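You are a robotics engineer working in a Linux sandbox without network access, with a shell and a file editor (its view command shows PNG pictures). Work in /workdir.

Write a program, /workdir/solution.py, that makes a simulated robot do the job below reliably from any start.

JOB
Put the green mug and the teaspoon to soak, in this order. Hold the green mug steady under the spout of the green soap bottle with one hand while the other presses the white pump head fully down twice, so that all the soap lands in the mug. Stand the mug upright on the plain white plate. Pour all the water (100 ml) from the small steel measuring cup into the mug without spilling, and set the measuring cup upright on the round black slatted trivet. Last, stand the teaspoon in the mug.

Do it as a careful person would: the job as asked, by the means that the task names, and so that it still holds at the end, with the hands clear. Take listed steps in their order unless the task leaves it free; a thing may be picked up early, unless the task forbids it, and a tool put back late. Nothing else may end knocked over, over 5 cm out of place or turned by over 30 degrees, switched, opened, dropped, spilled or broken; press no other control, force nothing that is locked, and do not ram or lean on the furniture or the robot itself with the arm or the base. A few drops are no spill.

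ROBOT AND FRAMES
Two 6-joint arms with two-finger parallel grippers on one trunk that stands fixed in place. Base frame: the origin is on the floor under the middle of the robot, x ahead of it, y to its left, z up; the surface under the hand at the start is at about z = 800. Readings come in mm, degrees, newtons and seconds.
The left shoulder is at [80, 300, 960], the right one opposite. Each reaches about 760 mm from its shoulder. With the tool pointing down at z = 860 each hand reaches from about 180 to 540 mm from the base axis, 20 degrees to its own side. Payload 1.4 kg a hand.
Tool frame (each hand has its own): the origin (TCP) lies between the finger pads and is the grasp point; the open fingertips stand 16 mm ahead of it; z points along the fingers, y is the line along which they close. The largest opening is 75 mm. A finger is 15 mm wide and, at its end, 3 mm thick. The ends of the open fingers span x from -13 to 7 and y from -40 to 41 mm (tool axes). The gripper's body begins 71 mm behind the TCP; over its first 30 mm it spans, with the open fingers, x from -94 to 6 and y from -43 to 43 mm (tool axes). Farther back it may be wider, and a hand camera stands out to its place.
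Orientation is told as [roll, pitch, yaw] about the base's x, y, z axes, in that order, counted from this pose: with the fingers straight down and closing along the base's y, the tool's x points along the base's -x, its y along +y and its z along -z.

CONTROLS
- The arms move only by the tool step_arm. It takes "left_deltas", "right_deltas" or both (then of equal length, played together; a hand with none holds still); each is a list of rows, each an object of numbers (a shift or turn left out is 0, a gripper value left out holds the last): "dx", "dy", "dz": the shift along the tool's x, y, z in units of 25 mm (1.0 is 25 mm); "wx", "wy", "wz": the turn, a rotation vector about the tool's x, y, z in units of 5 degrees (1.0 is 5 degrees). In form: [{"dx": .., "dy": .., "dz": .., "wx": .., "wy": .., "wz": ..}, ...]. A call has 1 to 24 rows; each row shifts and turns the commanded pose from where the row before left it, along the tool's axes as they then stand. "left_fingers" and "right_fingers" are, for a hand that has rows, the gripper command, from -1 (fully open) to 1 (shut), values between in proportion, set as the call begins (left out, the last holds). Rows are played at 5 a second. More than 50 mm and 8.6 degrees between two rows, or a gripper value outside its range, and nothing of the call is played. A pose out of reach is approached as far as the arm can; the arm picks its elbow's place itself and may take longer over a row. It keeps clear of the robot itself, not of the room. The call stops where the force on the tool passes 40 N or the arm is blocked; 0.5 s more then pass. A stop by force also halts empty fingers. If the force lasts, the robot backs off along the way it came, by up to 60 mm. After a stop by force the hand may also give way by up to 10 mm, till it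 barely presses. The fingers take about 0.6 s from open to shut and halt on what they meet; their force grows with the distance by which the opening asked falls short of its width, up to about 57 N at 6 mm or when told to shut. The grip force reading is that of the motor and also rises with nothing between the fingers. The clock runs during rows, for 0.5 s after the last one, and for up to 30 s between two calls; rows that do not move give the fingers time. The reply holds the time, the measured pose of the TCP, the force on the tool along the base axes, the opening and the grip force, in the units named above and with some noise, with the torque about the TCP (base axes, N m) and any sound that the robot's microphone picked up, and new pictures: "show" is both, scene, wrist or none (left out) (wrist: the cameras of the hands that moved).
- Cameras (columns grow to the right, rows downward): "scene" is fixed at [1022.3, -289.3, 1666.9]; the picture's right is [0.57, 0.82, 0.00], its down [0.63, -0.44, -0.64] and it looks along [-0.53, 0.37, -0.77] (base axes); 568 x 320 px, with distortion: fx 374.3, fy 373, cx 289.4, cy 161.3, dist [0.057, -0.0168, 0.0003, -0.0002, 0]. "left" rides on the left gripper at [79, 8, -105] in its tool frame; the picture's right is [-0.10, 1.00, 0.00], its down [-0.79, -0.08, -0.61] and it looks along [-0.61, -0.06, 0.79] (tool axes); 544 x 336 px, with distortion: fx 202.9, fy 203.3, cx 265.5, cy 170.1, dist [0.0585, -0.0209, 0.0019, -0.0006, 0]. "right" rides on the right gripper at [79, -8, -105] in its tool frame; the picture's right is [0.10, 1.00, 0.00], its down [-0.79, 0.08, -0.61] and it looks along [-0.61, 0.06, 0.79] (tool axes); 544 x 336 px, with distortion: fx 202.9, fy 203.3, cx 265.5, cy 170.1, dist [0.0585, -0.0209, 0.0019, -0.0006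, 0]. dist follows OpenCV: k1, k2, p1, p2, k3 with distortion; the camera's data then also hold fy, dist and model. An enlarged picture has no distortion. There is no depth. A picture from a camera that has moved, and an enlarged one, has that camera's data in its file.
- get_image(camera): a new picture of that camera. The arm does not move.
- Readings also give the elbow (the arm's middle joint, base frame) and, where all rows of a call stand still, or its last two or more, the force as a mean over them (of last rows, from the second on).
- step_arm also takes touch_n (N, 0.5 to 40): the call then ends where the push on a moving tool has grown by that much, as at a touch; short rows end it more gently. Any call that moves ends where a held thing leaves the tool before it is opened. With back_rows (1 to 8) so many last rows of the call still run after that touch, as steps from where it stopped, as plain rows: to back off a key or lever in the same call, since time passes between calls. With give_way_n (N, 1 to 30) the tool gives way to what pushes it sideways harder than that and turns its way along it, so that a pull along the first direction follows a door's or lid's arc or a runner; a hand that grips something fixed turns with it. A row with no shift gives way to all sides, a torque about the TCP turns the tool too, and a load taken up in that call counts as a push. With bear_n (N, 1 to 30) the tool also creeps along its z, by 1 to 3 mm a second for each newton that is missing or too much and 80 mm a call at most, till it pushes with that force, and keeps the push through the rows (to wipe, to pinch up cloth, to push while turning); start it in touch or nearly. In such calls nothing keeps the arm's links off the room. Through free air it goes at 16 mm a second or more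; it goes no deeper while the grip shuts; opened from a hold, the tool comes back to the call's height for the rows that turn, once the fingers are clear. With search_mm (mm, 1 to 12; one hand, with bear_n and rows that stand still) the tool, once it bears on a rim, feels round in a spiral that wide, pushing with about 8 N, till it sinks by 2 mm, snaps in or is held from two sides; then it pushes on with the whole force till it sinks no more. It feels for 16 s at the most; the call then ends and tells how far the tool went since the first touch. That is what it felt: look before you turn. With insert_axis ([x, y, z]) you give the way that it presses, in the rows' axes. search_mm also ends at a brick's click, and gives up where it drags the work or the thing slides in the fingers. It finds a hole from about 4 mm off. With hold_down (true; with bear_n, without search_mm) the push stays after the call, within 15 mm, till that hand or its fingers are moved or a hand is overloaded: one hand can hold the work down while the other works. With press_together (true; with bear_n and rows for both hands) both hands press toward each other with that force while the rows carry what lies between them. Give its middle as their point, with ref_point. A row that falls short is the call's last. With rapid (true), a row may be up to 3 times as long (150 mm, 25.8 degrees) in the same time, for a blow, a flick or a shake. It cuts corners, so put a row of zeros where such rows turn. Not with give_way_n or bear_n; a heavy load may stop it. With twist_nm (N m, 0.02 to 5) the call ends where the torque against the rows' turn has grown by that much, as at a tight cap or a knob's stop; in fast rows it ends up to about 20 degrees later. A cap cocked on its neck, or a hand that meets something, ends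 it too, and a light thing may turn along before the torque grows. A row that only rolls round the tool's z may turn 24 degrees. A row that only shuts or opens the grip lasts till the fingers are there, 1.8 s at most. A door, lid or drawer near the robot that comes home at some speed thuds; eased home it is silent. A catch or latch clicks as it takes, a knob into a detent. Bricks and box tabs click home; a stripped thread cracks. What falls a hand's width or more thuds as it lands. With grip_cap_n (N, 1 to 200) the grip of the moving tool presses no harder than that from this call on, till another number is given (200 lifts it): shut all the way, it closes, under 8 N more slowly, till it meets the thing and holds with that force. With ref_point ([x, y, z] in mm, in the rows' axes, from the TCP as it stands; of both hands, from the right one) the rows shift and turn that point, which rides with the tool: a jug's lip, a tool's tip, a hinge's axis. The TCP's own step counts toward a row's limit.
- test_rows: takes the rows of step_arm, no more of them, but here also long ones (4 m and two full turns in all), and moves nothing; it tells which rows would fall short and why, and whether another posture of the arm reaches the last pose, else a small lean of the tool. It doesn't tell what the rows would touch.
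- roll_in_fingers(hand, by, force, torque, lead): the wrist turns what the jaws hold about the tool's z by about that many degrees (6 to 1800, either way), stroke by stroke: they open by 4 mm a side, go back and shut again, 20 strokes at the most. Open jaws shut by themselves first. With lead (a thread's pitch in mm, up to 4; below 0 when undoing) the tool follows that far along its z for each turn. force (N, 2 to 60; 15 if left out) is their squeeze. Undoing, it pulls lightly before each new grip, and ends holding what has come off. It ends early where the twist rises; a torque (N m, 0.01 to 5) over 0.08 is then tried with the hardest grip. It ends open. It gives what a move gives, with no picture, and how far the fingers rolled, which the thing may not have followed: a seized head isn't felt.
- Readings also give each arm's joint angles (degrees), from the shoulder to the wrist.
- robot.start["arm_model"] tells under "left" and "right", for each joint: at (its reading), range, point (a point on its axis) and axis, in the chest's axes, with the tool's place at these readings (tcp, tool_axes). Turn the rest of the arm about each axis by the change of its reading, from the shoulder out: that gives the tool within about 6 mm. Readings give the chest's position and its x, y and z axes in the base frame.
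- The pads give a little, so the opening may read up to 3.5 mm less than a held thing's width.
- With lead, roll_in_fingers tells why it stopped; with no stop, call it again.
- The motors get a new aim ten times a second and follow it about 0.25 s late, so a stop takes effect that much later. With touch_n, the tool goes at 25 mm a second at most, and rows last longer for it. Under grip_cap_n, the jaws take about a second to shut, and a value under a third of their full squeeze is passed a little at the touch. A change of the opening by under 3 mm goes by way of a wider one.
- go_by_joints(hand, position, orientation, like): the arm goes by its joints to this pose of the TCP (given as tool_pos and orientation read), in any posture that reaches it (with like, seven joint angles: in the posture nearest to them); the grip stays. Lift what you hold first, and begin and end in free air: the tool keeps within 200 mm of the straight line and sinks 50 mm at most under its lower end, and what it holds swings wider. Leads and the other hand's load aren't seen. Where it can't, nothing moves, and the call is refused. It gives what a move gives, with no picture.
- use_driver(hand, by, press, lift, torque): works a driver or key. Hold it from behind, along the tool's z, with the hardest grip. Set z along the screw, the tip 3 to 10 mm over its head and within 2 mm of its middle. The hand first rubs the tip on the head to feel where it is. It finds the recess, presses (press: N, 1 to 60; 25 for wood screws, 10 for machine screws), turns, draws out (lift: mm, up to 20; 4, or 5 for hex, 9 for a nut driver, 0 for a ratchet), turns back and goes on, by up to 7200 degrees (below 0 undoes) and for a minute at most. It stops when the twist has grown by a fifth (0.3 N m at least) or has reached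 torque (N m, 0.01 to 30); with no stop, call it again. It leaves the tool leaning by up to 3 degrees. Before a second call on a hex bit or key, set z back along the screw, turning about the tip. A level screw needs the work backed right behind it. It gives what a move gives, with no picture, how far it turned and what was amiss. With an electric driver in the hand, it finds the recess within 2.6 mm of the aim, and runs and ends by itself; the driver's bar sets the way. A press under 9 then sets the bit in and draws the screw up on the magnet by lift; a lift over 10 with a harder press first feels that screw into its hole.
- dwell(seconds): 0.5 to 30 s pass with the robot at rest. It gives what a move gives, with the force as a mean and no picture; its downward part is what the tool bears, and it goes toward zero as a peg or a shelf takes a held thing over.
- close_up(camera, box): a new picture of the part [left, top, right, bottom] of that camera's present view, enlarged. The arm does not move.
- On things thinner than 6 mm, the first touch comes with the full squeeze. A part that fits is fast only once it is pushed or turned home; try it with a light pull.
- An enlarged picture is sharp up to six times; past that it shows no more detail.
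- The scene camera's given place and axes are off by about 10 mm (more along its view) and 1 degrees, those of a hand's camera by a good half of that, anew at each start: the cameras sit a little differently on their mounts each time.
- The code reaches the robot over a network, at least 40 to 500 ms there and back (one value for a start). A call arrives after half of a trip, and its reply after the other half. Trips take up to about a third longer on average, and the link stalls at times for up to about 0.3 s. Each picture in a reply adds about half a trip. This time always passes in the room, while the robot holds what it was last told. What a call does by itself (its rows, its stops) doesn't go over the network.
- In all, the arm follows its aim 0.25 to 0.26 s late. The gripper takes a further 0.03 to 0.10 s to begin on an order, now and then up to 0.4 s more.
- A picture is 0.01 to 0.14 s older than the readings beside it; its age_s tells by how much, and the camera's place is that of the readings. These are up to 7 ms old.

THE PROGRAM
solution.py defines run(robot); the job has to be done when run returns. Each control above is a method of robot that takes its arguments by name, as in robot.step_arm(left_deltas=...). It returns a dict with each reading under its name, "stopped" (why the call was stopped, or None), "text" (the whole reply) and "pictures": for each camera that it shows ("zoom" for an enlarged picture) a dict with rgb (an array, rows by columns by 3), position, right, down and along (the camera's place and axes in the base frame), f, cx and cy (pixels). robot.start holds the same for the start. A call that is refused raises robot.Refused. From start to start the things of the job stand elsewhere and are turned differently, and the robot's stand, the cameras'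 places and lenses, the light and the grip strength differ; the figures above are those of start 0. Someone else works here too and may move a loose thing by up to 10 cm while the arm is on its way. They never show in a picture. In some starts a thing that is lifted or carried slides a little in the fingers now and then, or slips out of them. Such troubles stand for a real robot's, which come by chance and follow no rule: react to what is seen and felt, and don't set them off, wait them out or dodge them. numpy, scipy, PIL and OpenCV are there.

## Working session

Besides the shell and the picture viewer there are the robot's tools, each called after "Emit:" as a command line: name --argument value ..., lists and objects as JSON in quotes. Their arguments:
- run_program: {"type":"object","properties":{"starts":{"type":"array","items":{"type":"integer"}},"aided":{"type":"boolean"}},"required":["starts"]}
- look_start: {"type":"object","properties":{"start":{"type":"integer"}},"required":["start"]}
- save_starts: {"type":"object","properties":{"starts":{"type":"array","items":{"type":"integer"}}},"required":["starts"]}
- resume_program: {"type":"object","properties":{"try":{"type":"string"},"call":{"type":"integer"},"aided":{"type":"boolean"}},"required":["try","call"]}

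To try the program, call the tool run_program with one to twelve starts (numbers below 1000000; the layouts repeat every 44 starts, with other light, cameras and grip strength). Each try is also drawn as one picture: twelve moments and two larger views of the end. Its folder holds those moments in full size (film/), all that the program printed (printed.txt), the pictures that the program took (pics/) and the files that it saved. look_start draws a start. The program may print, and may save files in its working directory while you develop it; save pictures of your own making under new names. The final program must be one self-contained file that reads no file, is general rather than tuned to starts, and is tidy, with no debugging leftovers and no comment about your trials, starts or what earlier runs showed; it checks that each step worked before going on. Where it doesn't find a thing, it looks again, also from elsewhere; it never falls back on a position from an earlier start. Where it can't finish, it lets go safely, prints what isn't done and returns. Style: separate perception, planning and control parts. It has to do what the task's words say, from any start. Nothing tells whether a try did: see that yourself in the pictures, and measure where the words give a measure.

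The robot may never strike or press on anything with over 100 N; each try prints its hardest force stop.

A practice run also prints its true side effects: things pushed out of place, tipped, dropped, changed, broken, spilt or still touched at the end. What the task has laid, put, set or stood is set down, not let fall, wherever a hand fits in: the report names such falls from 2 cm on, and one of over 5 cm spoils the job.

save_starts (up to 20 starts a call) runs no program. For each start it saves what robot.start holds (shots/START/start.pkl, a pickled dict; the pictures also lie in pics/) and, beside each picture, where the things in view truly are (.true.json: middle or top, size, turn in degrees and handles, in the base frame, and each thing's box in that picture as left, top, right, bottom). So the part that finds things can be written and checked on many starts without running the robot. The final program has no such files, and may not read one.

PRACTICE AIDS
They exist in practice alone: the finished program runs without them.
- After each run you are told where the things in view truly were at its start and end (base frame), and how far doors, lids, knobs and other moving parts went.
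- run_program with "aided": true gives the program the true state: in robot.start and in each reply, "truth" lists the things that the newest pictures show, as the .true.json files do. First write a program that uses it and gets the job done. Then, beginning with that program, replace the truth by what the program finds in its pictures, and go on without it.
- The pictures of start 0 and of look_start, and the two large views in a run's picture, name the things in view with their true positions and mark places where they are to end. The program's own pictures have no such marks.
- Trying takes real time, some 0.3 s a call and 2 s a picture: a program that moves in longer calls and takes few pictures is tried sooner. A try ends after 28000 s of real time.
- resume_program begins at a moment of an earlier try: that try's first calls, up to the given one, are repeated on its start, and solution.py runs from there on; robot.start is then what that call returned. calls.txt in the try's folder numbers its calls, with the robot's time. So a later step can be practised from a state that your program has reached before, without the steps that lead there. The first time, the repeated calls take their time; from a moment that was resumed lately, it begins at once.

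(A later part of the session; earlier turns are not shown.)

```bash
cd /workdir && sed -n 380,700p src/b_perception.py
```

```text
    def place(self, name, pose, doubt, holder=None):
        self.define(name, lambda x: np.tile(pose, (len(x), 1, 1)), doubt, holder)

    def hold(self, name, side, pose, doubt):
        """A hand holds a thing; its pose and the doubt are in the tool's frame."""
        self.place(name, pose, np.full(6, 0.3), side)
        self.shake(name, doubt)

    def forget(self, name):
        self.anchor.pop(name, None)
        self.holder.pop(name, None)

    def read(self, reply):
        for side in SIDES:
            self.arm_moved(side, read_joints(reply, side), reply[side + "_gripper_width"])

    def arm_moved(self, side, joints, opening):
        """The play in an arm's joints changes as it moves."""
        block, moved = self.block[side, "slack"], np.abs(joints - self.joints[side]).max()
        keep = np.exp(-moved / 40.0) * (1.0 - 0.1 * min(moved, 1.0))
        self.state[block] *= keep
        self.spread[block] *= keep
        self.spread[:, block] *= keep
        self.loosen((side, "slack"), np.sqrt(1.0 - keep ** 2) * np.array(self.ARM_DOUBT["slack"]))
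        self.joints[side], self.opening[side] = joints, opening


def shoulder_distance(spots):
    return np.min([length(spots - arm_root(side)[:2]) for side in SIDES], axis=0)


def peaks(spots, merit, apart, count):
    """The best spots that lie some way from each other."""
    order, chosen = np.argsort(-merit), []
    while len(order) and len(chosen) < count:
        chosen.append(order[0])
        order = order[length(spots[order] - spots[order[0]]) > apart]
    return chosen


class Table:
    """A map of the table within reach: where it is, where it is bare, and where something unknown lies."""

    STEP, CLUTTER_HEIGHT, SPECK_AREA = 5.0, 150.0, 750.0
    CORNER = np.array([100.0, -950.0])
    GRID = CORNER + STEP * np.moveaxis(np.mgrid[:170, :380], 0, -1)
    IN_REACH = shoulder_distance(GRID) < 880.0

    def __init__(self):
        self.inside = self.IN_REACH
        self._room = np.zeros(self.inside.shape, np.float32)
        self._clutter = np.full(self.inside.shape, 999.0, np.float32)

    def survey(self, view, eye):
        """Map it from a view in which the known things and the arms have been hidden."""
        cells = view.cells(view.pixels(carry(eye, np.dstack([self.GRID, np.full(self.inside.shape, TABLE_Z)]))))
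        known, colour = np.isfinite(view.cover[cells]), view.rgb[cells].astype(float) + 1.0
        plain = (view.cues[cells][..., PLAIN] > 128) & ~known
        light = colour.mean(-1)
        top = np.median(colour[plain & (light >= np.percentile(light[plain], 75))], axis=0)
        ratio = colour / top
        alike = plain & (ratio.min(-1) > 0.68) & (ratio.min(-1) > 0.9 * ratio.max(-1))
        count, labels = cv2.connectedComponents(np.uint8(self._grow(alike, -6.0)), connectivity=4)
        bright = np.bincount(labels[ratio.min(-1) > 0.88], minlength=count)[1:]
        bare = self._grow(np.isin(labels, 1 + np.flatnonzero(bright > 0.1 * bright.max())), 6.0)
        hull = cv2.fillConvexPoly(np.zeros(bare.shape, np.uint8), cv2.convexHull(cv2.findNonZero(np.uint8(bare))), 1) > 0
        strange = self._grow(hull, -15.0) & ~alike & ~self._grow(known, 20.0)
        labels = cv2.connectedComponents(np.uint8(self._grow(self._grow(strange, -6.0), 6.0)))[1]
        strange = (labels > 0) & (np.bincount(labels.ravel())[labels] * self.STEP ** 2 > self.SPECK_AREA) | view.blank[cells]
        self.inside = self._grow(hull, 15.0) & self.IN_REACH
        self._clutter = self._distance(strange & (np.cumsum(bare, axis=0) * self.STEP > 60.0))
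        self._room = self._distance(~hull | strange)

    def _distance(self, mask):
        return np.minimum(cv2.distanceTransform(np.uint8(~mask), cv2.DIST_L2, 5), 200.0) * self.STEP

    def _grow(self, mask, by):
        return self._distance(mask) <= by if by > 0 else self._distance(~mask) > -by

    def _cells(self, points):
        index = np.int32((points[..., :2] - self.CORNER) / self.STEP + 0.5)
        return tuple(np.clip(index[..., i], 0, self.inside.shape[i] - 1) for i in (0, 1))

    def spots(self, near=None, within=np.inf):
        return self.GRID[self.inside & (True if near is None else length(self.GRID - near[:2]) < within)]

    def room(self, points):
        """How far these points lie from the table's edge and from unknown things."""
        return self._room[self._cells(points)]

    def clutter_distance(self, points):
        return np.hypot(self._clutter[self._cells(points)], np.maximum(points[..., 2] - TABLE_Z - self.CLUTTER_HEIGHT, 0.0))


class Sight:
    """Takes pictures, finds the things in them and keeps the belief up to date."""

    ORDER = ("bottle", "trivet", "plate", "mug", "roll", "jug", "cup", "spoon")
    FIT = {"mug": 0.45, "cup": 0.42, "spoon": 0.38, "bottle": 0.42, "plate": 0.25, "trivet": 0.55, "roll": 0.33, "jug": 0.33}
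    FIRST_FIT = {"mug": 0.5, "cup": 0.55, "spoon": 0.5, "bottle": 0.45, "plate": 0.45, "trivet": 0.7, "roll": 0.55, "jug": 0.62}
    SLID_FIT = {"mug": 0.52, "cup": 0.55, "spoon": 0.62}
    WORK_RADIUS, PICKING_REACH, TOO_NEAR = 530.0, 740.0, 100.0
    DETAIL = {"mug": 0.45, "cup": 0.45, "spoon": 0.62, "bottle": 0.42}
    YAWS = np.arange(0.0, 360.0, 4.0)
    GRAZING = np.sin(np.radians(24.0))

    def __init__(self, robot, belief):
        self.robot, self.belief = robot, belief
        self.table, self.rng = Table(), np.random.default_rng(0)
        self.turn_votes, self.decoys = {}, {name: [] for name in SOLIDS}

    def rest(self, seconds):
        self.belief.read(self.robot.dwell(seconds=seconds))

    def hand_view(self, side):
        self.rest(0.5)
        return View(side, [self.robot.get_image(camera=side)["pictures"][side]])

    def _zoom(self, centre, part):
        """An enlarged part of the scene camera's picture."""
        size = np.array(self.robot.start["pictures"]["scene"]["rgb"].shape[1::-1])
        corner = np.clip(np.asarray(centre) - part / 2.0, 0.0, 1.0 - part)
        box = [int(round(n)) for n in np.r_[corner * size, (corner + part) * size]]
        return self.robot.close_up(camera="scene", box=box)["pictures"]["zoom"]

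    def overview(self):
        return View("scene", [self._zoom((u, v), 0.4) for u in (0.2, 0.5, 0.8) for v in (0.2, 0.5, 0.8)])

    def scene_view(self, point, reach):
        """The scene camera's view of what lies within some reach of a point."""
        picture, inside = self.robot.start["pictures"]["scene"], carry(inverse(self.belief.camera("scene")), point)
        size, scale = np.array(picture["rgb"].shape[1::-1]), picture["f"] / inside[2]
        centre = (inside[:2] * scale + (picture["cx"], picture["cy"])) / size
        return View("scene", [self._zoom(centre, float(np.clip(2.0 * reach * scale / size[1], 0.2, 0.5)))])

    def _match(self, view, outline, function):
        pose, jacobian = self.belief.linearise(function)
        spread = jacobian @ self.belief.spread @ jacobian.T + 1e-6 * np.eye(6)
        return match(view, outline, pose, spread, self.rng), jacobian

    def _hide(self, view, without=()):
        eye = inverse(self.belief.camera(view.camera))
        view.hide([move_beads(eye, part) for part in self.belief.parts(without)])
        return eye

    def _hide_others(self, view, name):
        return self._hide(view, (name, "plate", "trivet"))

    def _outline(self, name):
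        return Outline.of(name, turned=name not in self.turn_votes, on_table=name not in self.belief.holder and on_table(self.belief.pose(name)))

    def _match_thing(self, view, name):
        self._hide_others(view, name)
        return self._match(view, self._outline(name), lambda x: inverse(self.belief.camera(view.camera, x)) @ self.belief.pose(name, x))

    def see_fingers(self, view):
        """Learn how a hand's camera sits on its mount from the fingers in its picture."""
        belief, side = self.belief, view.camera
        view.hide([])
        found, jacobian = self._match(view, Outline.of_fingers(belief.opening[side]),
                                      lambda x: inverse(belief.camera(side, x)) @ belief.tool(side, x))
        if found.fit > 0.6:
            belief.absorb(jacobian, found)
        return found.fit > 0.6

    def see(self, view, name, shifted=None, fits=FIT):
        """Look for a thing where it is believed to be: True, False, or None if the view can't tell.

        With shifted, it may lie off by about that much.
        """
        if shifted is not None:
            spread = self.belief.spread.copy()
            self.belief.shake(name, shifted)
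            verdict = self.see(view, name, fits=fits)
            self.belief.spread = self.belief.spread if verdict else spread
            return verdict
        belief = self.belief
        expected = self._hide_others(view, name) @ belief.pose(name)
        detail = view.f / max(expected[2, 3], 1.0) / self.DETAIL.get(name, 0.35)
        if view.judge(self._outline(name), expected[None], 1.5)[1][0] < 0.25 or detail < 0.7:
            return None
        found, jacobian = self._match_thing(view, name)
        self.last = found  # dev-only
        if found.share < (0.3 if name in belief.holder else 0.4):
            return None
        if found.fit < fits[name] or found.surprise > 25.0:
            gone = found.fit < 0.6 * self.FIT[name] or found.surprise > 25.0
            return False if gone and detail > 1.0 and found.share > 0.6 and expected[2, 3] > self.TOO_NEAR else None
        belief.absorb(jacobian, found)
        if name in self.turn_votes:
            self._vote_on_turn(view, name)
        return True

    def _vote_on_turn(self, view, name):
        """Add up over views where a thing's handle or spout points, till one way stands out."""
        belief = self.belief
        poses = inverse(belief.camera(view.camera)) @ belief.pose(name) @ turn("z", self.YAWS)
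        blur = np.clip(1.5 * view.f / poses[0, 2, 3], 1.5, 3.0)
        votes = self.turn_votes[name] = self.turn_votes[name] + evidence(*view.judge(Outline.of(name, body=False), poses, blur))
        best = self.YAWS[votes.argmax()]
        if votes.max() > max(votes[np.abs(wrap(self.YAWS - best)) > 25.0].max(), 0.0) + 0.3:
            del self.turn_votes[name]
            belief.define(name, lambda x: belief.local(name, x) @ turn("z", best), [0, 0, 0, 0, 0, 4.0])
            self.see(view, name)

    def track(self, view, name, steady=False):
        """Like see, but follow a thing that has slid in the fingers or been moved on the table, unless it is steady."""
        belief = self.belief
        if steady:
            return self.see(view, name) or None
        if name in belief.holder:
            return (self.see(view, name, [1.5, 0.5, 1.5, 1.0, 2.0, 1.0])
                    or self.see(view, name, [7.0, 1.5, 7.0, 3.0, 10.0, 3.0], self.SLID_FIT))
        place, turns = belief.pose(name)[:3, 3], bool(MARKS[name][1])
        verdict = self.see(view, name, [0.6, 0.6, 0.0, 0.0, 0.0, 0.6 * turns])
        sight_line = belief.camera(view.camera)[:3, 3] - place
        if verdict or sight_line[2] < self.GRAZING * length(sight_line):
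            return verdict or None
        if self.see(view, name, [6.0, 6.0, 1.0, 0.5, 0.5, 6.0 * turns], self.FIRST_FIT | self.SLID_FIT):
            return True
        return None if verdict is None else self.find(view, name, self.table.spots(place, 135.0))

    def track_all(self, view, names=ORDER, steady=()):
        return {name: self.track(view, name, name in steady) for name in self.ORDER if name in names and name in self.belief.anchor}

    def choose_hold(self, views, name, poses, doubt):
        """Take the one among these poses in the tool's frame that a held thing shows."""
        belief, merits = self.belief, []
        for pose in poses:
            belief.hold(name, belief.holder[name], pose, doubt)
            found = [self._match_thing(view, name)[0] for view in views]
            merits.append(sum(evidence(one.fit, one.share) - 0.006 * one.surprise for one in found))
        self.results = merits  # dev-only
        belief.hold(name, belief.holder[name], poses[int(np.argmax(merits))], doubt)
        for view in views:
            self.see(view, name)

    def spoon_stands(self, view):
        """Whether the spoon's handle shows over the rim of the mug."""
        mug = self._hide(view, ("mug", "plate")) @ self.belief.pose("mug")
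        outline = Outline(marks([(0, 0, -22), (0, 0, 38)], 14, 2.6).astype(np.float32), None)
        around, skew, lean = (grid.ravel() for grid in np.mgrid[:360:3.0, -30:31:15.0, 14:39:6.0])
        poses = mug @ turn("z", around) @ shift([MUG_RADIUS - 6.0, 0.0, MUG_HEIGHT]) @ turn("z", skew) @ turn("y", lean)
        spread = np.diag(np.square([1.5, 1.5, 0.1, 3.0, 3.0, 0.1]))
        best = poses[peaks(poses[:, :3, 3], evidence(*view.judge(outline, poses, 1.5)), 5.0, 6)]
        found = max((match(view, outline, pose, spread, self.rng) for pose in best), key=lambda one: evidence(one.fit, one.share))
        self.last, self.best = found, best  # dev-only
        return found.fit > 0.55 and found.share > 0.7

    def _ground(self, points):
        """How high over the table a thing would rest at these places."""
        heights = np.zeros(points.shape[:-1])
        for name in PROFILES.keys() & self.belief.anchor.keys():
            heights = np.maximum(heights, np.interp(length((points - self.belief.pose(name)[:3, 3])[..., :2]), *PROFILES[name], right=0.0))
        return heights

    def _resting(self, name, spots, yaws):
        poses = standing(spots[..., 0], spots[..., 1], yaws).reshape(-1, 4, 4)
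        if name in CARRIED:
            near, far = (self._ground(carry(poses, [along, 0.0, 0.0])) for along in (0.0, 110.0 * (name == "spoon")))
            poses = poses @ shift(np.outer(near, UP)) @ turn("y", np.degrees(np.arctan2(near - far, 110.0)))
        return poses

    def _candidates(self, view, name, spots):
        """The best poses among these spots: first by the round body alone, then in every turn."""
        eye = self._hide_others(view, name)
        poses = eye @ self._resting(name, spots, 0.0)
        blur = np.clip(3.0 * view.f / np.median(length(poses[:, :3, 3])), 1.5, 5.0)
        fit, share = view.judge(Outline.of(name, turned=False), poses, blur)
        merit = np.where(share > 0.3, np.sqrt(share) * (fit + 0.5), -9.0)
        spots = spots[peaks(spots, merit, *((6.0, 250) if name == "spoon" else (15.0, 20)))]
        poses = self._resting(name, spots[:, None], self.YAWS if MARKS[name][1] else np.zeros(1))
        merit = evidence(*view.judge(Outline.of(name), eye @ poses, blur))
        poses = poses[peaks(carry(poses, [60.0, 0, 0]), merit, 15.0, 6)]
        spread = np.diag(np.square([4.0, 4.0, 4.0, 1.0, 1.0, 3.0]))
        return [(pose, match(view, Outline.of(name), eye @ pose, spread, self.rng)) for pose in poses]

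    def find(self, view, name, spots):
        """Search these spots for a thing; if it is there, the belief has it from now on."""
        belief = self.belief
        for other in set(belief.anchor) - set(belief.holder) - {name}:
            stacked = {name, other} & set(CARRIED) and {name, other} & set(PROFILES)
            if SOLIDS[other].drums and not stacked:
                room = SOLIDS[other].drums[0][0] + (SOLIDS[name].drums[0][0] if SOLIDS[name].drums else 15.0)
                spots = spots[length(spots - belief.pose(other)[:2, 3]) > room - 12.0]
        if not len(spots):
            return False
        pose, found = max(self._candidates(view, name, spots), key=lambda pair: evidence(pair[1].fit, pair[1].share))
        self.last = self.first = found  # dev-only
        if found.fit < self.FIRST_FIT[name] or found.share < 0.4:
            return False
        rocking = 1.0 + 8.0 * (name == "spoon" and not on_table(pose))
        belief.place(name, pose @ twist(found.step * [1, 1, 0, 0, 0, 1]),
                     [25.0, 25.0, 0.3 * rocking, 0.3 * rocking, 0.3 * rocking, 8.0 if name == "spoon" else 0.1])
        if name in CORES:
            self.turn_votes[name] = np.zeros(len(self.YAWS))
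        self.see(view, name)
        return True

    def likely_spots(self, name):
        """The things of the job stand round the bottle; where a look-alike was found, the thing is not."""
        if name == "roll":
            return self.table.GRID[self.table.IN_REACH]
        known = "bottle" in self.belief.anchor
        spots = self.table.spots(self.belief.pose("bottle")[:3, 3], self.WORK_RADIUS) if known else self.table.spots()
        for decoy in self.decoys[name]:
            spots = spots[length(spots - decoy[:2]) > 45.0]
        return spots[shoulder_distance(spots) < self.PICKING_REACH] if name in CARRIED else spots

    def find_missing(self, view, names):
        """Search a view for those of the things that are not known yet."""
        for name in self.ORDER:
            if name in names and name not in self.belief.anchor:
                self.find(view, name, self.likely_spots(name))

    def map_table(self, view):
        self.table.survey(view, self._hide(view))
```

```bash
cd /workdir && ls runs | tail -15; cat tools/lg.sh; cat tools/droop.py; python3 tools/droop.py 034 | head -70
```

```text
033_start63
033_start71
033_start79
034_start22
034_start24
034_start29
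034_start30
034_start32
034_start33
034_start35
034_start42
034_start49
034_start60
034_start71
034_start79
#!/bin/bash
# lg.sh rundir from to [s]   (s: with steps)
f=/workdir/runs/$1/log.txt
if [ -n "$4" ]; then cat $f; else grep -v "  step " $f; fi | awk -v a=$2 -v b=$3 '$1+0>=a && $1+0<=b' | sed -E 's/ +/ /g; s/(roll|jug|trivet):[^ ]* ?//g' | cut -c1-${W:-210}
import sys,re,glob
for d in sorted(sum((glob.glob('/workdir/runs/'+a+'_start*') for a in sys.argv[1:]),[])):
    out=[];name=None
    for l in open(d+'/log.txt'):
        m=re.search(r'PICK (\w+) (\w+) (\d+)',l)
        if m:
            name=m[1]
            if name!='spoon': out.append('| %s %s%s:'%(name,m[2][0],m[3]));last=None
        m=re.search(r'\| %s err\[[^\]]*\] y-?\d+ tilt (\d+)/(\d+)'%name,l)
        if m and name!='spoon' and m[2]!=last: out.append(m[2]);last=m[2]
    print(d.split('/')[-1][:3],d.split('start')[-1],*out)
034 22 | mug l1: 0 | mug l2: 0 1 | cup l8: 0 2 1 | cup l4: 0 1 21 0 1
034 24 | mug r2: 0 1 2 1 2 1 | cup l4: 0 2 24 2
034 29 | mug r72: 0 1 0 1 | cup l3: 0 1 0 | cup r4: 0 1 21 1
034 30 | mug r0: 0 4 1 0 4 1 | cup r4: 0 1 22 5 2
034 32 | mug r2: 0 19
034 33 | mug r41: 0 2 1 3 0 | cup l7: 0 1 0 | cup r5: 0 3 2 1 26 10 8
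034 35 | mug r2: 0 18 14 0 | mug l2: 0 8 4 2 3 10 0 | mug r2: 0 1 2 1 | cup r5: 0 1 0 22 2 1 0 | cup l5: 0 1
034 42 | mug r48: 0 1 0 1 0 | mug r2: 0 1 2 1 0 | cup r5: 0 2 0 1 0 3 1 | cup r6: 0 1 2 9 23 21 22 0 | cup l4: 0 1 0
034 49 | mug r68: 0 1 0 | mug l2: 0 1 2 0 | mug r1: 0 1 | cup r4: 0 1 21 1
034 60 | mug r57: 0 3 2 0 1 0 2 | cup r4: 0 1 3 1 22 4 2
034 71 | mug r2: 0 | mug r2: 0 1 0 1 2 10 13 14 21 24 | mug r1: 0 22
034 79 | mug r2: 0 1 0 | mug l3: 0 1 0 1 13 0 | mug r2: 0 1 0 1 | cup r5: 0 21 0 | cup l4: 0 1 0 | cup r4: 0 1 3 1 21 2 1 0 | cup l5: 0 4 2
```

```bash
cd /workdir && for s in 32 71 79; do echo == $s; cat runs/034_start$s/printed.txt | head -20; grep -n "PICK\|TROUBLE\|BROUGHT\|MOVED" runs/034_start$s/log.txt | head -30; done
```

```text
== 32
soap in the mug: the right arm was stopped: stopped in row 1 (right hand): the held thing left the tool; the commanded pose is now the measured one
Giving up: the mug was not found
Not done: soap in the mug, mug on the plate, water in the mug, measuring cup on the trivet, teaspoon in the mug
65: 101.5 PICK mug right 2 [2.3 2.4 2.7] [0. 0. 0.]
95: 133.3 TROUBLE the right arm was stopped: stopped in row 1 (right hand): the held thing left the tool; the commanded pose is now the measured one
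119: 176.1 MOVED spatula [52. 11.  1.] 3.0
121: 178.4 MOVED spatula [-52. -11.  -1.] -3.0
122: 178.4 MOVED spatula [52. 11.  1.] 3.0
124: 179.8 MOVED spatula [-52. -11.  -1.] -3.0
125: 179.8 MOVED spatula [52. 11.  1.] 3.0
126: 179.8 MOVED spatula [-52. -11.  -1.] -3.0
127: 179.8 MOVED spatula [52. 11.  1.] 3.0
161: 229.7 MOVED shiitake mushroom [ 30.  64. -43.] -116.0
163: 230.8 MOVED shiitake mushroom [-30. -64.  43.] 116.0
164: 230.8 MOVED shiitake mushroom [ 30.  64. -43.] -116.0
165: 230.8 MOVED shiitake mushroom [-30. -64.  43.] 116.0
166: 230.8 MOVED shiitake mushroom [ 30.  64. -43.] -116.0
204: 294.0 MOVED mug [16. 73. -7.] -31.0
210: 299.7 MOVED mug [23. 16.  0.] 11.0
212: 302.7 MOVED spatula [-52. -11.  -1.] -3.0
226: 325.7 MOVED shiitake mushroom [-30. -64.  43.] 116.0
262: 377.4 MOVED shiitake mushroom [ 30.  64. -43.] -116.0
264: 379.3 MOVED shiitake mushroom [-30. -64.  43.] 116.0
265: 379.3 MOVED shiitake mushroom [ 30.  64. -43.] -116.0
267: 380.4 MOVED shiitake mushroom [-30. -64.  43.] 116.0
268: 380.4 MOVED shiitake mushroom [ 30.  64. -43.] -116.0
269: 380.4 MOVED shiitake mushroom [-30. -64.  43.] 116.0
270: 380.4 MOVED shiitake mushroom [ 30.  64. -43.] -116.0
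275: 385.0 MOVED shiitake mushroom [-30. -64.  43.] 116.0
276: 385.0 MOVED shiitake mushroom [ 36.   4. -13.] 19.0
== 71
soap in the mug: the mug has been moved
soap in the mug: something holds the left hand up
soap in the mug: the mug needs another way
soap in the mug: the right arm was stopped: stopped in row 8 (right hand): the held thing left the tool; the commanded pose is now the measured one
Giving up: the mug was not found
Not done: soap in the mug, mug on the plate, water in the mug, measuring cup on the trivet, teaspoon in the mug
69:  94.4 MOVED mug [92. 35.  0.] 1.0
71:  94.4 PICK mug right 2 [3.6 4.9 6.1] [ 0.  0. -0.]
75:  95.6 TROUBLE the mug has been moved
84: 105.4 PICK mug right 2 [4.2 4.8 6. ] [ 0.  0. -0.]
109: 129.1 BROUGHT mug SoapStation () 0 3.7
157: 185.8 TROUBLE something holds the left hand up
165: 196.8 BROUGHT mug SoapStation () 0 3.7
198: 230.0 TROUBLE the mug needs another way
208: 254.1 BROUGHT mug Station () 32 8.7
229: 284.4 PICK mug right 1 [4.8 5.2 6. ] [-0. -0.  0.]
257: 311.8 TROUBLE the right arm was stopped: stopped in row 8 (right hand): the held thing left the tool; the commanded pose is now the measured one
== 79
water in the mug: the right arm was stopped: stopped in row 13 (right hand): the held thing left the tool; the commanded pose is now the measured one
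All done.
70:  95.8 PICK mug right 2 [20.4 20.4 20.7] [-0. -0. -0.]
95: 125.4 BROUGHT mug Station () 31 20.4
123: 168.2 PICK mug left 3 [17.1 17.9 20.2] [ 0. -0. -0.]
157: 210.9 BROUGHT mug SoapStation () 142 11.2
225: 310.3 BROUGHT mug Station () 31 4.9
238: 326.4 MOVED mug [-1. -1. -5.] 0.0
257: 354.5 PICK mug right 2 [0.  1.1 2.3] [-0. -0. -0.]
291: 393.0 BROUGHT mug Station ('plate',) 12 0.0
317: 426.4 PICK cup right 5 [5.5 5.6 7.5] [-0.  0.  0.]
343: 452.6 TROUBLE the right arm was stopped: stopped in row 13 (right hand): the held thing left the tool; the commanded pose is now the measured one
363: 485.9 PICK cup left 4 [8.6 8.9 9. ] [-0. -0.  0.]
391: 518.3 BROUGHT cup Station () 324 8.4
418: 554.8 PICK cup right 4 [5.4 6.  7.4] [-0. -0. -0.]
450: 589.2 BROUGHT cup PourStation ('mug',) 599 1.0
481: 639.2 BROUGHT cup Station () 275 4.4
508: 673.4 PICK cup left 5 [1.4 2.1 2.3] [ 0. -0.  0.]
544: 711.1 BROUGHT cup Station ('trivet',) 60 0.9
575: 755.9 PICK spoon right 6 [4.8 4.8 5.1] [-0.  0. -0.]
606: 791.5 BROUGHT spoon Station () 20 4.8
624: 816.1 PICK spoon right 8 [1.8 2.6 4.8] [0. 0. 0.]
659: 858.0 BROUGHT spoon Station ('mug', 'plate') 137 1.5
```

```bash
cd /workdir && tools/lg.sh 034_start32 100 150 s; echo; tools/lg.sh 034_start71 160 315 s | cut -c1-170
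```

```text
 101.5 step r 6 [471.6 36.3 909.2] w 44.2 F [0.8 1.3 1.8] 
 101.5 PICK mug right 2 [2.3 2.4 2.7] [0. 0. 0.]
 102.7 view 12 right bottle:?0.62/0.4/0 plate:0.71/0.6/0 mug:0.80/1.0/0 
 102.7 view 13 scene bottle:0.52/1.0/0 plate:0.96/0.8/0 mug:0.87/0.8/0 cup:0.80/1.0/0 
 102.7 check right {'mug': True} | mug err[ 0 -2 0] y0 tilt 0/0
 105.2 step r 4 [470.7 34.3 902.5] w 44.2 F [ 5.1 7.4 -0.7] 
 106.3 step r 2 [469.5 34.2 903.6] w 44.2 F [ 0.2 -2.6 -2. ] 
 106.3 settled right miss 1.6 W 0.0
 107.5 view 14 right bottle:?0.58/0.3/0 plate:0.26/0.6/0 mug:0.60/0.9/0 
 107.5 view 15 scene bottle:0.54/1.0/0 plate:0.96/0.8/0 mug:0.88/0.8/0 cup:0.82/1.0/0 
 107.5 check right {'mug': True} | mug err[ 0 -2 0] y0 tilt 0/0
 110.6 step r 7 [470.1 36.1 866.9] w 44.2 F [0. 0.8 1.8] 
 111.7 step r 2 [468.1 31.8 860. ] w 44.2 F [-2.4 -3.8 0.8] 
 113.2 step r 4 [471. 38. 863.5] w 44.2 F [1.8 1.4 1.3] 
 114.3 step r 2 [470.5 34.6 862.1] w 44.2 F [1.7 2.1 0.4] 
 114.3 settled right miss 1.8 W -0.2
 115.5 view 16 right bottle:?0.76/0.2/1 plate:0.46/0.6/5 mug:0.67/0.8/0 
 115.5 view 17 scene bottle:0.50/1.0/0 plate:0.96/0.8/0 mug:0.81/0.7/0 cup:0.80/1.0/0 
 115.5 check right {'mug': True} | mug err[ 0 -2 0] y0 tilt 0/0
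 117.6 step r 2 [468.8 32.2 861.1] w 44.2 F [-2.9 -5.8 0.1] 
 118.7 step r 2 [469.2 35.5 862.1] w 44.2 F [-3.7 -7.8 0.1] 
 118.7 settled right miss 1.9 W -0.2
 120.9 step r 6 [469.6 35.6 862.7] w 13.7 F [-0.8 -1.9 1. ] 
 123.0 step r 7 [468.7 33.8 864.8] w 13.5 F [ 0.1 -0.4 -3.5] 
 125.1 step r 7 [472.8 34.5 905.8] w 13.9 F [-1.1 -2.8 -0.3] 
 126.3 view 18 right bottle:0.44/0.5/0 plate:0.65/0.6/0 mug:F0.21/0.8/8,0.75/0.9/7 
 126.3 view 19 scene bottle:0.51/1.0/0 plate:0.96/1.0/0 mug:0.79/0.8/1 cup:0.83/1.0/0 
 126.3 check right {'mug': True} | mug err[-2 -2 0] y0 tilt 19/19
 126.3 route right 4 m26 gaps [-12.5 23.3] to [ 33.8 26.5 128.1 -51.9 5.4 -4.6]
 132.5 step r 17 [ 481.9 -55.8 1043.8] w 0.0 F [-0.1 -1.2 -0.6] 
 133.3 step r 7 [ 481.5 -55. 1043.4] w 0.0 F [0.8 0.3 0.3] stopped in row 1 (right hand): the held thing left the tool; the commanded pose is now the measured one
 133.3 TROUBLE the right arm was stopped: stopped in row 1 (right hand): the held thing left the tool; the commanded pose is now the measured one
 133.3 RECOVER 19
 135.4 step r 6 [ 481.7 -55.1 1043.6] w 19.9 F [0.1 1.3 0.7] 
 135.4 route right 1 m26 gaps [60. 60.] to [-39. -33.7 100.5 68.2 2.9 2.9]
 139.8 step r 19 [ 229.2 -429.4 1130.2] w 19.9 F [ 0.8 -0.5 4.7] 
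 139.8 find scene mug False 0.29/0.2 
 139.8 look_at [530. -85. 800.]
 139.8 route right 2 m26 gaps [60. 59.3] to [ 20. 36.1 77.7 43.7 -14.1 -34.4]
 146.5 step r 8 [ 381.3 -373.7 1120.5] w 19.9 F [0.3 0.7 0.9] 
 149.7 step r 13 [ 521.4 -151.1 895.1] w 19.9 F [-9.5 -4.4 -1.2] 

 160.0 step l 5 [ 739.4 -9. 1006.1] w 0.0 F [ 9.5 -3.9 -0.1] 
 161.1 step l 2 [ 738.3 -8.7 1006.9] w 0.0 F [12.2 -5.4 -0.7] 
 162.5 step l 4 [ 738.5 -7.9 1011.3] w 0.0 F [ 1.2 -0.3 -1.8] 
 162.5 settled left miss 0.8 W -0.0
 163.7 view 32 right mug:0.79/0.7/0 spoon:0.51/0.8/1 
 163.7 view 33 scene bottle:0.71/1.0/0 plate:?0.75/0.3/0,?0.84/0.3/0 mug:0.89/0.8/0 cup:0.73/0.6/0 
 163.7 check right {'mug': True, 'bottle': None} | mug err[4 3 0] y0 tilt 1/2 | bottle err[4 3 0] y0 tilt 0/0
 167.6 step l 11 [ 737.8 -8.7 1006.9] w 0.0 F [ 0.8 -0.8 1.5] 
 169.5 step l 6 [ 737.5 -8.6 1002.7] w 0.0 F [-3.6 1.6 1.5] 
 169.5 on_pump True [-1.7 -0.4 1.9] tilt 89
 174.5 step l 22 [ 736.9 -8.7 1003. ] w 0.0 F [-2.1 2.2 -0.2] 
 174.5 on_pump True [-2.2 -0.5 2.3] tilt 89
 176.2 step l 5 [ 737.7 -8.7 1005.4] w 0.0 F [-2.6 1.3 -0.9] 
 178.2 step l 7 [ 739.2 -8.9 1028.1] w 0.0 F [-0.8 0.7 -2.1] 
 179.4 view 34 left bottle:?0.63/0.3/0,?0.66/0.3/0 
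 179.4 view 35 scene bottle:0.73/1.0/0 plate:?0.82/0.3/0,?0.82/0.4/0 mug:0.88/0.8/0 cup:0.71/0.6/0 
 179.4 check left {'mug': None, 'bottle': None} | mug err[ 4 3 -1] y0 tilt 2/2 | bottle err[4 3 0] y0 tilt 0/0
 182.3 step l 5 [ 738.1 -8.6 1015.3] w 0.0 F [-6.1 3.6 -0.3] 
 183.3 step l 2 [ 739.2 -7.1 1022.5] w 0.0 F [-4.3 1.9 -0.8] 
 184.4 step l 2 [ 737.5 -9.9 1021.6] w 0.0 F [-5.6 2.5 -0.7] 
 185.8 step l 4 [ 740.3 -6.6 1029.4] w 0.0 F [-5.1 2.2 0.3] 
 185.8 settled left miss 9.2 W -0.1
 185.8 TROUBLE something holds the left hand up
 185.8 RECOVER 35
 187.9 step l 6 [ 740.5 -5.6 1030.4] w 20.0 F [-4. 0.6 0.8] 
 187.9 route left 1 m26 gaps [19.4 60. ] to [ 39. -33.7 100.5 68.2 -2.9 -2.9]
 191.7 step l 14 [ 615.3 349.3 1150. ] w 20.0 F [ 1.8 -0.3 0.4] 
 195.1 step l 14 [ 226.3 429.1 1133.7] w 20.0 F [1. 0.2 1.7] 
 195.1 route right 1 m26 gaps [ 7.9 22.9] to [10.6 43.1 81.8 -2.6 27.8 18.5]
 196.8 step r 5 [ 643.9 -123.3 896.7] w 13.5 F [ 7.9 1.7 -2.5] 
 196.8 BROUGHT mug SoapStation () 0 3.7
 197.9 view 36 right plate:?0.66/0.3/4 mug:0.70/0.8/6 spoon:0.59/0.9/0 
 197.9 view 37 scene bottle:0.74/1.0/0 plate:?0.81/0.3/0,?0.72/0.4/0 mug:0.83/0.8/7 cup:0.83/0.7/0 spoon:0.82/1.0/0 
 197.9 check right {'mug': True, 'bottle': None} | mug err[5 2 0] y1 tilt 9/10 | bottle err[4 3 0] y0 tilt 0/0
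 202.4 step r 12 [ 655.8 -112.7 902.9] w 13.8 F [ 1.7 0.1 -1.4] 
 203.5 step r 2 [ 656.3 -114.8 900.3] w 13.5 F [-4.5 -1.2 -1.7] 
 203.5 settled right miss 0.7 W 2.7
 204.6 view 38 right mug:0.59/0.8/7 spoon:0.84/0.5/1 
 204.6 view 39 scene bottle:0.72/1.0/0 plate:?0.77/0.4/0,?0.77/0.4/0 mug:0.78/0.8/12 cup:0.89/0.7/0 spoon:0.82/1.0/0 
 204.6 check right {'mug': True, 'bottle': None} | mug err[ 5 3 -2] y0 tilt 9/13 | bottle err[4 3 0] y0 tilt 0/0
 208.3 step l 6 [ 225.6 428.8 1132.4] w 0.0 F [ 0.6 0.6 -0.4] 
 208.3 route left 1 m26 gaps [60. 24.] to [-23.7 62.1 48.8 -24.9 -2.4 3.3]
 212.0 step l 15 [ 608.4 349.7 1157.5] w 0.0 F [-5.8 -1.1 -3.2] 
 215.7 step l 15 [ 739.6 -7.8 1037. ] w 0.0 F [-15.2 6.5 -0.5] 
 216.8 view 40 left 
 216.8 view 41 scene bottle:0.73/1.0/0 plate:?0.76/0.4/0,?0.77/0.4/0 mug:0.85/0.8/3 cup:0.88/0.6/0 spoon:?0.58/0.2/0,?0.52/0.3/0 
 216.8 check left {'mug': None, 'bottle': None} | mug err[ 3 3 -3] y1 tilt 12/13 | bottle err[4 3 0] y0 tilt 0/0
 219.4 step l 5 [ 739.2 -7.9 1025.8] w 0.0 F [ 2.5 -0.7 2.4] 
 220.8 step l 4 [ 739.1 -7.9 1018.6] w 0.0 F [-6.1 3.3 0.4] 
 220.8 settled left miss 1.1 W -0.0
 222.0 view 42 left bottle:?0.70/0.4/0,?0.66/0.4/0 
 222.0 view 43 scene bottle:0.72/1.0/0 plate:?0.76/0.4/0,?0.76/0.4/0 mug:0.87/0.8/0 cup:0.87/0.6/0 
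 222.0 check left {'mug': None, 'bottle': None} | mug err[ 2 4 -2] y1 tilt 13/14 | bottle err[4 3 0] y0 tilt 0/0
 224.6 step l 5 [ 740. -8. 1012.2] w 0.0 F [2.5 0.2 1.6] 
 225.7 step l 2 [ 739.5 -9.4 1010.7] w 0.0 F [0.1 0.6 1.6] 
 226.7 step l 2 [ 740. -8. 1008.2] w 0.0 F [ 0.8 -0.9 2.1] 
 226.7 settled left miss 0.6 W 0.2
 227.9 view 44 right mug:0.70/0.8/2 spoon:0.79/0.6/0 
 227.9 view 45 scene bottle:0.69/1.0/0 plate:?0.81/0.4/0,?0.80/0.4/0 mug:0.87/0.8/0 cup:0.88/0.6/0 
 227.9 check right {'mug': True, 'bottle': None} | mug err[4 3 0] y0 tilt 13/14 | bottle err[4 3 0] y0 tilt 0/0
 230.0 view 46 right mug:0.69/0.8/0 spoon:0.79/0.6/0 
 230.0 view 47 scene bottle:0.69/1.0/0 plate:?0.73/0.4/0,?0.73/0.4/0 mug:0.86/0.8/0 cup:0.89/0.6/0 
 230.0 check right {'mug': True, 'bottle': None} | mug err[5 2 0] y0 tilt 13/14 | bottle err[4 3 0] y0 tilt 0/0
 230.0 TROUBLE the mug needs another way
 230.0 RECOVER 47
 233.1 step l 6 [ 740. -8. 1007.7] w 20.0 F [-4. 2.6 1.2] 
 235.1 step l 6 [ 741.2 -8.7 1036.5] w 20.0 F [-4. 1.7 -1.9] 
 235.1 route left 1 m26 gaps [38.3 60. ] to [ 39. -33.7 100.5 68.2 -2.9 -2.9]
 241.6 step l 14 [ 612.8 343. 1155.5] w 20.0 F [ 9.2 -0.1 4.7] 
 245.0 step l 14 [ 232.4 427.9 1130.8] w 20.0 F [ 1.1 -0.7 2. ] 
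 245.0 route right 2 m26 gaps [ 5.8 50. ] to [ 51.4 9.8 126.5 -22.9 7.7 4.6]
 249.1 step r 15 [ 525.9 23.5 1022.4] w 13.5 F [-1.1 -0.7 -6.5] 
 254.1 step r 22 [345.2 86.1 946.3] w 13.5 F [ 1.5 0.4 -7.1] 
 254.1 BROUGHT mug Station () 32 8.7
 255.3 view 48 right mug:0.70/0.8/0 cup:0.77/0.6/4 spoon:0.55/0.6/7 
 255.3 view 49 scene mug:0.80/0.8/1 cup:0.86/1.0/0 spoon:0.84/1.0/0 
 255.3 check right {'mug': True} | mug err[1 2 0] y0 tilt 19/21
 257.8 step r 5 [349.5 96.7 935.9] w 13.5 F [-2.1 -4.7 -3.6] 
 258.9 step r 2 [351.3 97.8 937.2] w 13.5 F [-3.4 -3.5 -2.9] 
 258.9 settled right miss 1.7 W 2.4
 260.0 view 50 right mug:0.60/0.8/0 cup:0.73/0.7/0 spoon:0.47/0.7/1 
 260.0 view 51 scene mug:0.79/0.8/1 cup:0.85/1.0/0 spoon:0.86/1.0/0 
 260.0 check right {'mug': True} | mug err[2 1 0] y0 tilt 22/24
 262.8 step r 6 [349.9 96.4 914.3] w 13.5 F [-2.1 -2.3 -0.8] 
 262.8 settled right miss 1.2 W 2.8
 266.8 step r 17 [348.1 92.5 902.4] w 13.5 F [1.1 2.7 0.7] 
 270.9 step r 17 [330. 63.9 877. ] w 13.5 F [0.8 0.3 0.6] 
 272.3 step r 4 [329.6 63.6 876.3] w 13.5 F [0. 0.3 1.2] 
 275.2 step r 6 [329.2 64. 876.6] w 43.5 F [-0.3 -0.2 -0.9] 
 277.7 step r 9 [328.8 62.2 919.3] w 43.5 F [-0.1 0.6 -2.8] 
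 278.8 view 52 right mug:0.62/1.0/0 cup:0.64/1.0/0 spoon:?0.27/0.4/0 
 278.8 route right 2 m26 gaps [21.3 21.7] to [ 51.8 12.4 114. 7. 6. 6.6]
 282.5 step r 7 [333.7 62.7 978.7] w 43.5 F [-1.7 -0.1 -2.6] 
 284.4 step r 6 [329.6 61.6 918.4] w 43.5 F [-0.3 -1.8 0. ] 
 284.4 PICK mug right 1 [4.8 5.2 6. ] [-0. -0. 0.]
 285.5 view 53 right mug:0.79/0.9/0 cup:0.77/1.0/0 spoon:0.50/0.6/0 
 285.5 view 54 scene mug:0.85/0.9/2 cup:0.83/1.0/0 spoon:0.81/1.0/0 
 285.5 check right {'mug': True} | mug err[3 1 1] y0 tilt 0/0
 288.1 step r 5 [327.3 62.4 912.2] w 43.5 F [ 0.1 -0.6 2.3] 
 289.6 step r 4 [329.7 62.8 913. ] w 43.5 F [ 3.1 1.7 -0.7] 
 290.6 step r 2 [328.3 62.8 912.1] w 43.5 F [1.4 3.4 0.3] 
 291.7 step r 2 [328.1 61.9 912.4] w 43.5 F [ 0.6 -0.2 -1.5] 
 291.7 settled right miss 3.6 W 0.4
 292.8 view 55 right mug:0.77/0.9/0 cup:0.70/1.0/0 spoon:0.45/0.5/0 
 292.8 view 56 scene mug:0.86/0.9/0 cup:0.84/1.0/0 spoon:0.81/1.0/0 
 292.8 check right {'mug': True} | mug err[3 1 1] y0 tilt 0/0
 295.9 step r 8 [330.7 62.9 872. ] w 43.5 F [ 0.5 -0.8 2.5] 
 295.9 settled right miss 1.6 W 0.3
 297.1 view 57 right mug:?0.39/0.7/1 cup:0.59/1.0/0 spoon:?0.17/0.5/1 
 297.1 view 58 scene mug:0.85/0.7/0 cup:0.82/1.0/0 spoon:0.81/1.0/0 
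 297.1 check right {'mug': None} | mug err[3 1 1] y0 tilt 0/0
 299.0 step r 2 [329.6 61.4 870.2] w 43.5 F [0. 1.1 2.1] 
 300.5 step r 4 [331.1 62.6 872.7] w 43.5 F [-1. 0.4 -2.4] 
 300.5 settled right miss 0.8 W 0.2
 302.5 step r 6 [330.9 62.5 873.2] w 13.5 F [ 0.2 0.4 -0.2] 
 304.6 step r 7 [332.1 62.9 877.1] w 13.5 F [ 1.4 3.2 -4.4] 
 306.8 step r 8 [335.9 67.4 930. ] w 13.5 F [ 0.9 0.4 -5.2] 
 308.0 view 59 right mug:F0.11/0.6/5,0.73/0.9/14 cup:0.80/1.0/0 spoon:0.51/0.8/1 
 308.0 view 60 scene mug:0.83/0.9/0 cup:0.85/1.0/0 spoon:0.85/0.9/0 
 308.0 check right {'mug': True} | mug err[3 1 1] y0 tilt 21/22
 308.0 route right 4 m26 gaps [-10.5 22.9] to [ 10. 38.8 90.6 -16.7 29. 16.2]
 311.8 step r 15 [360. 75.9 966.2] w 0.0 F [-0.8 -1.4 -0.7] stopped in row 8 (right hand): the held thing left the tool; the commanded pose is now the measured one
 311.8 TROUBLE the right arm was stopped: stopped in row 8 (right hand): the held thing left the tool; the commanded pose is now the measured one
 311.8 RECOVER 60
 313.8 step r 6 [360.3 76. 966.5] w 20.0 F [-1.6 -2.2 -0.4] heard: thud
```

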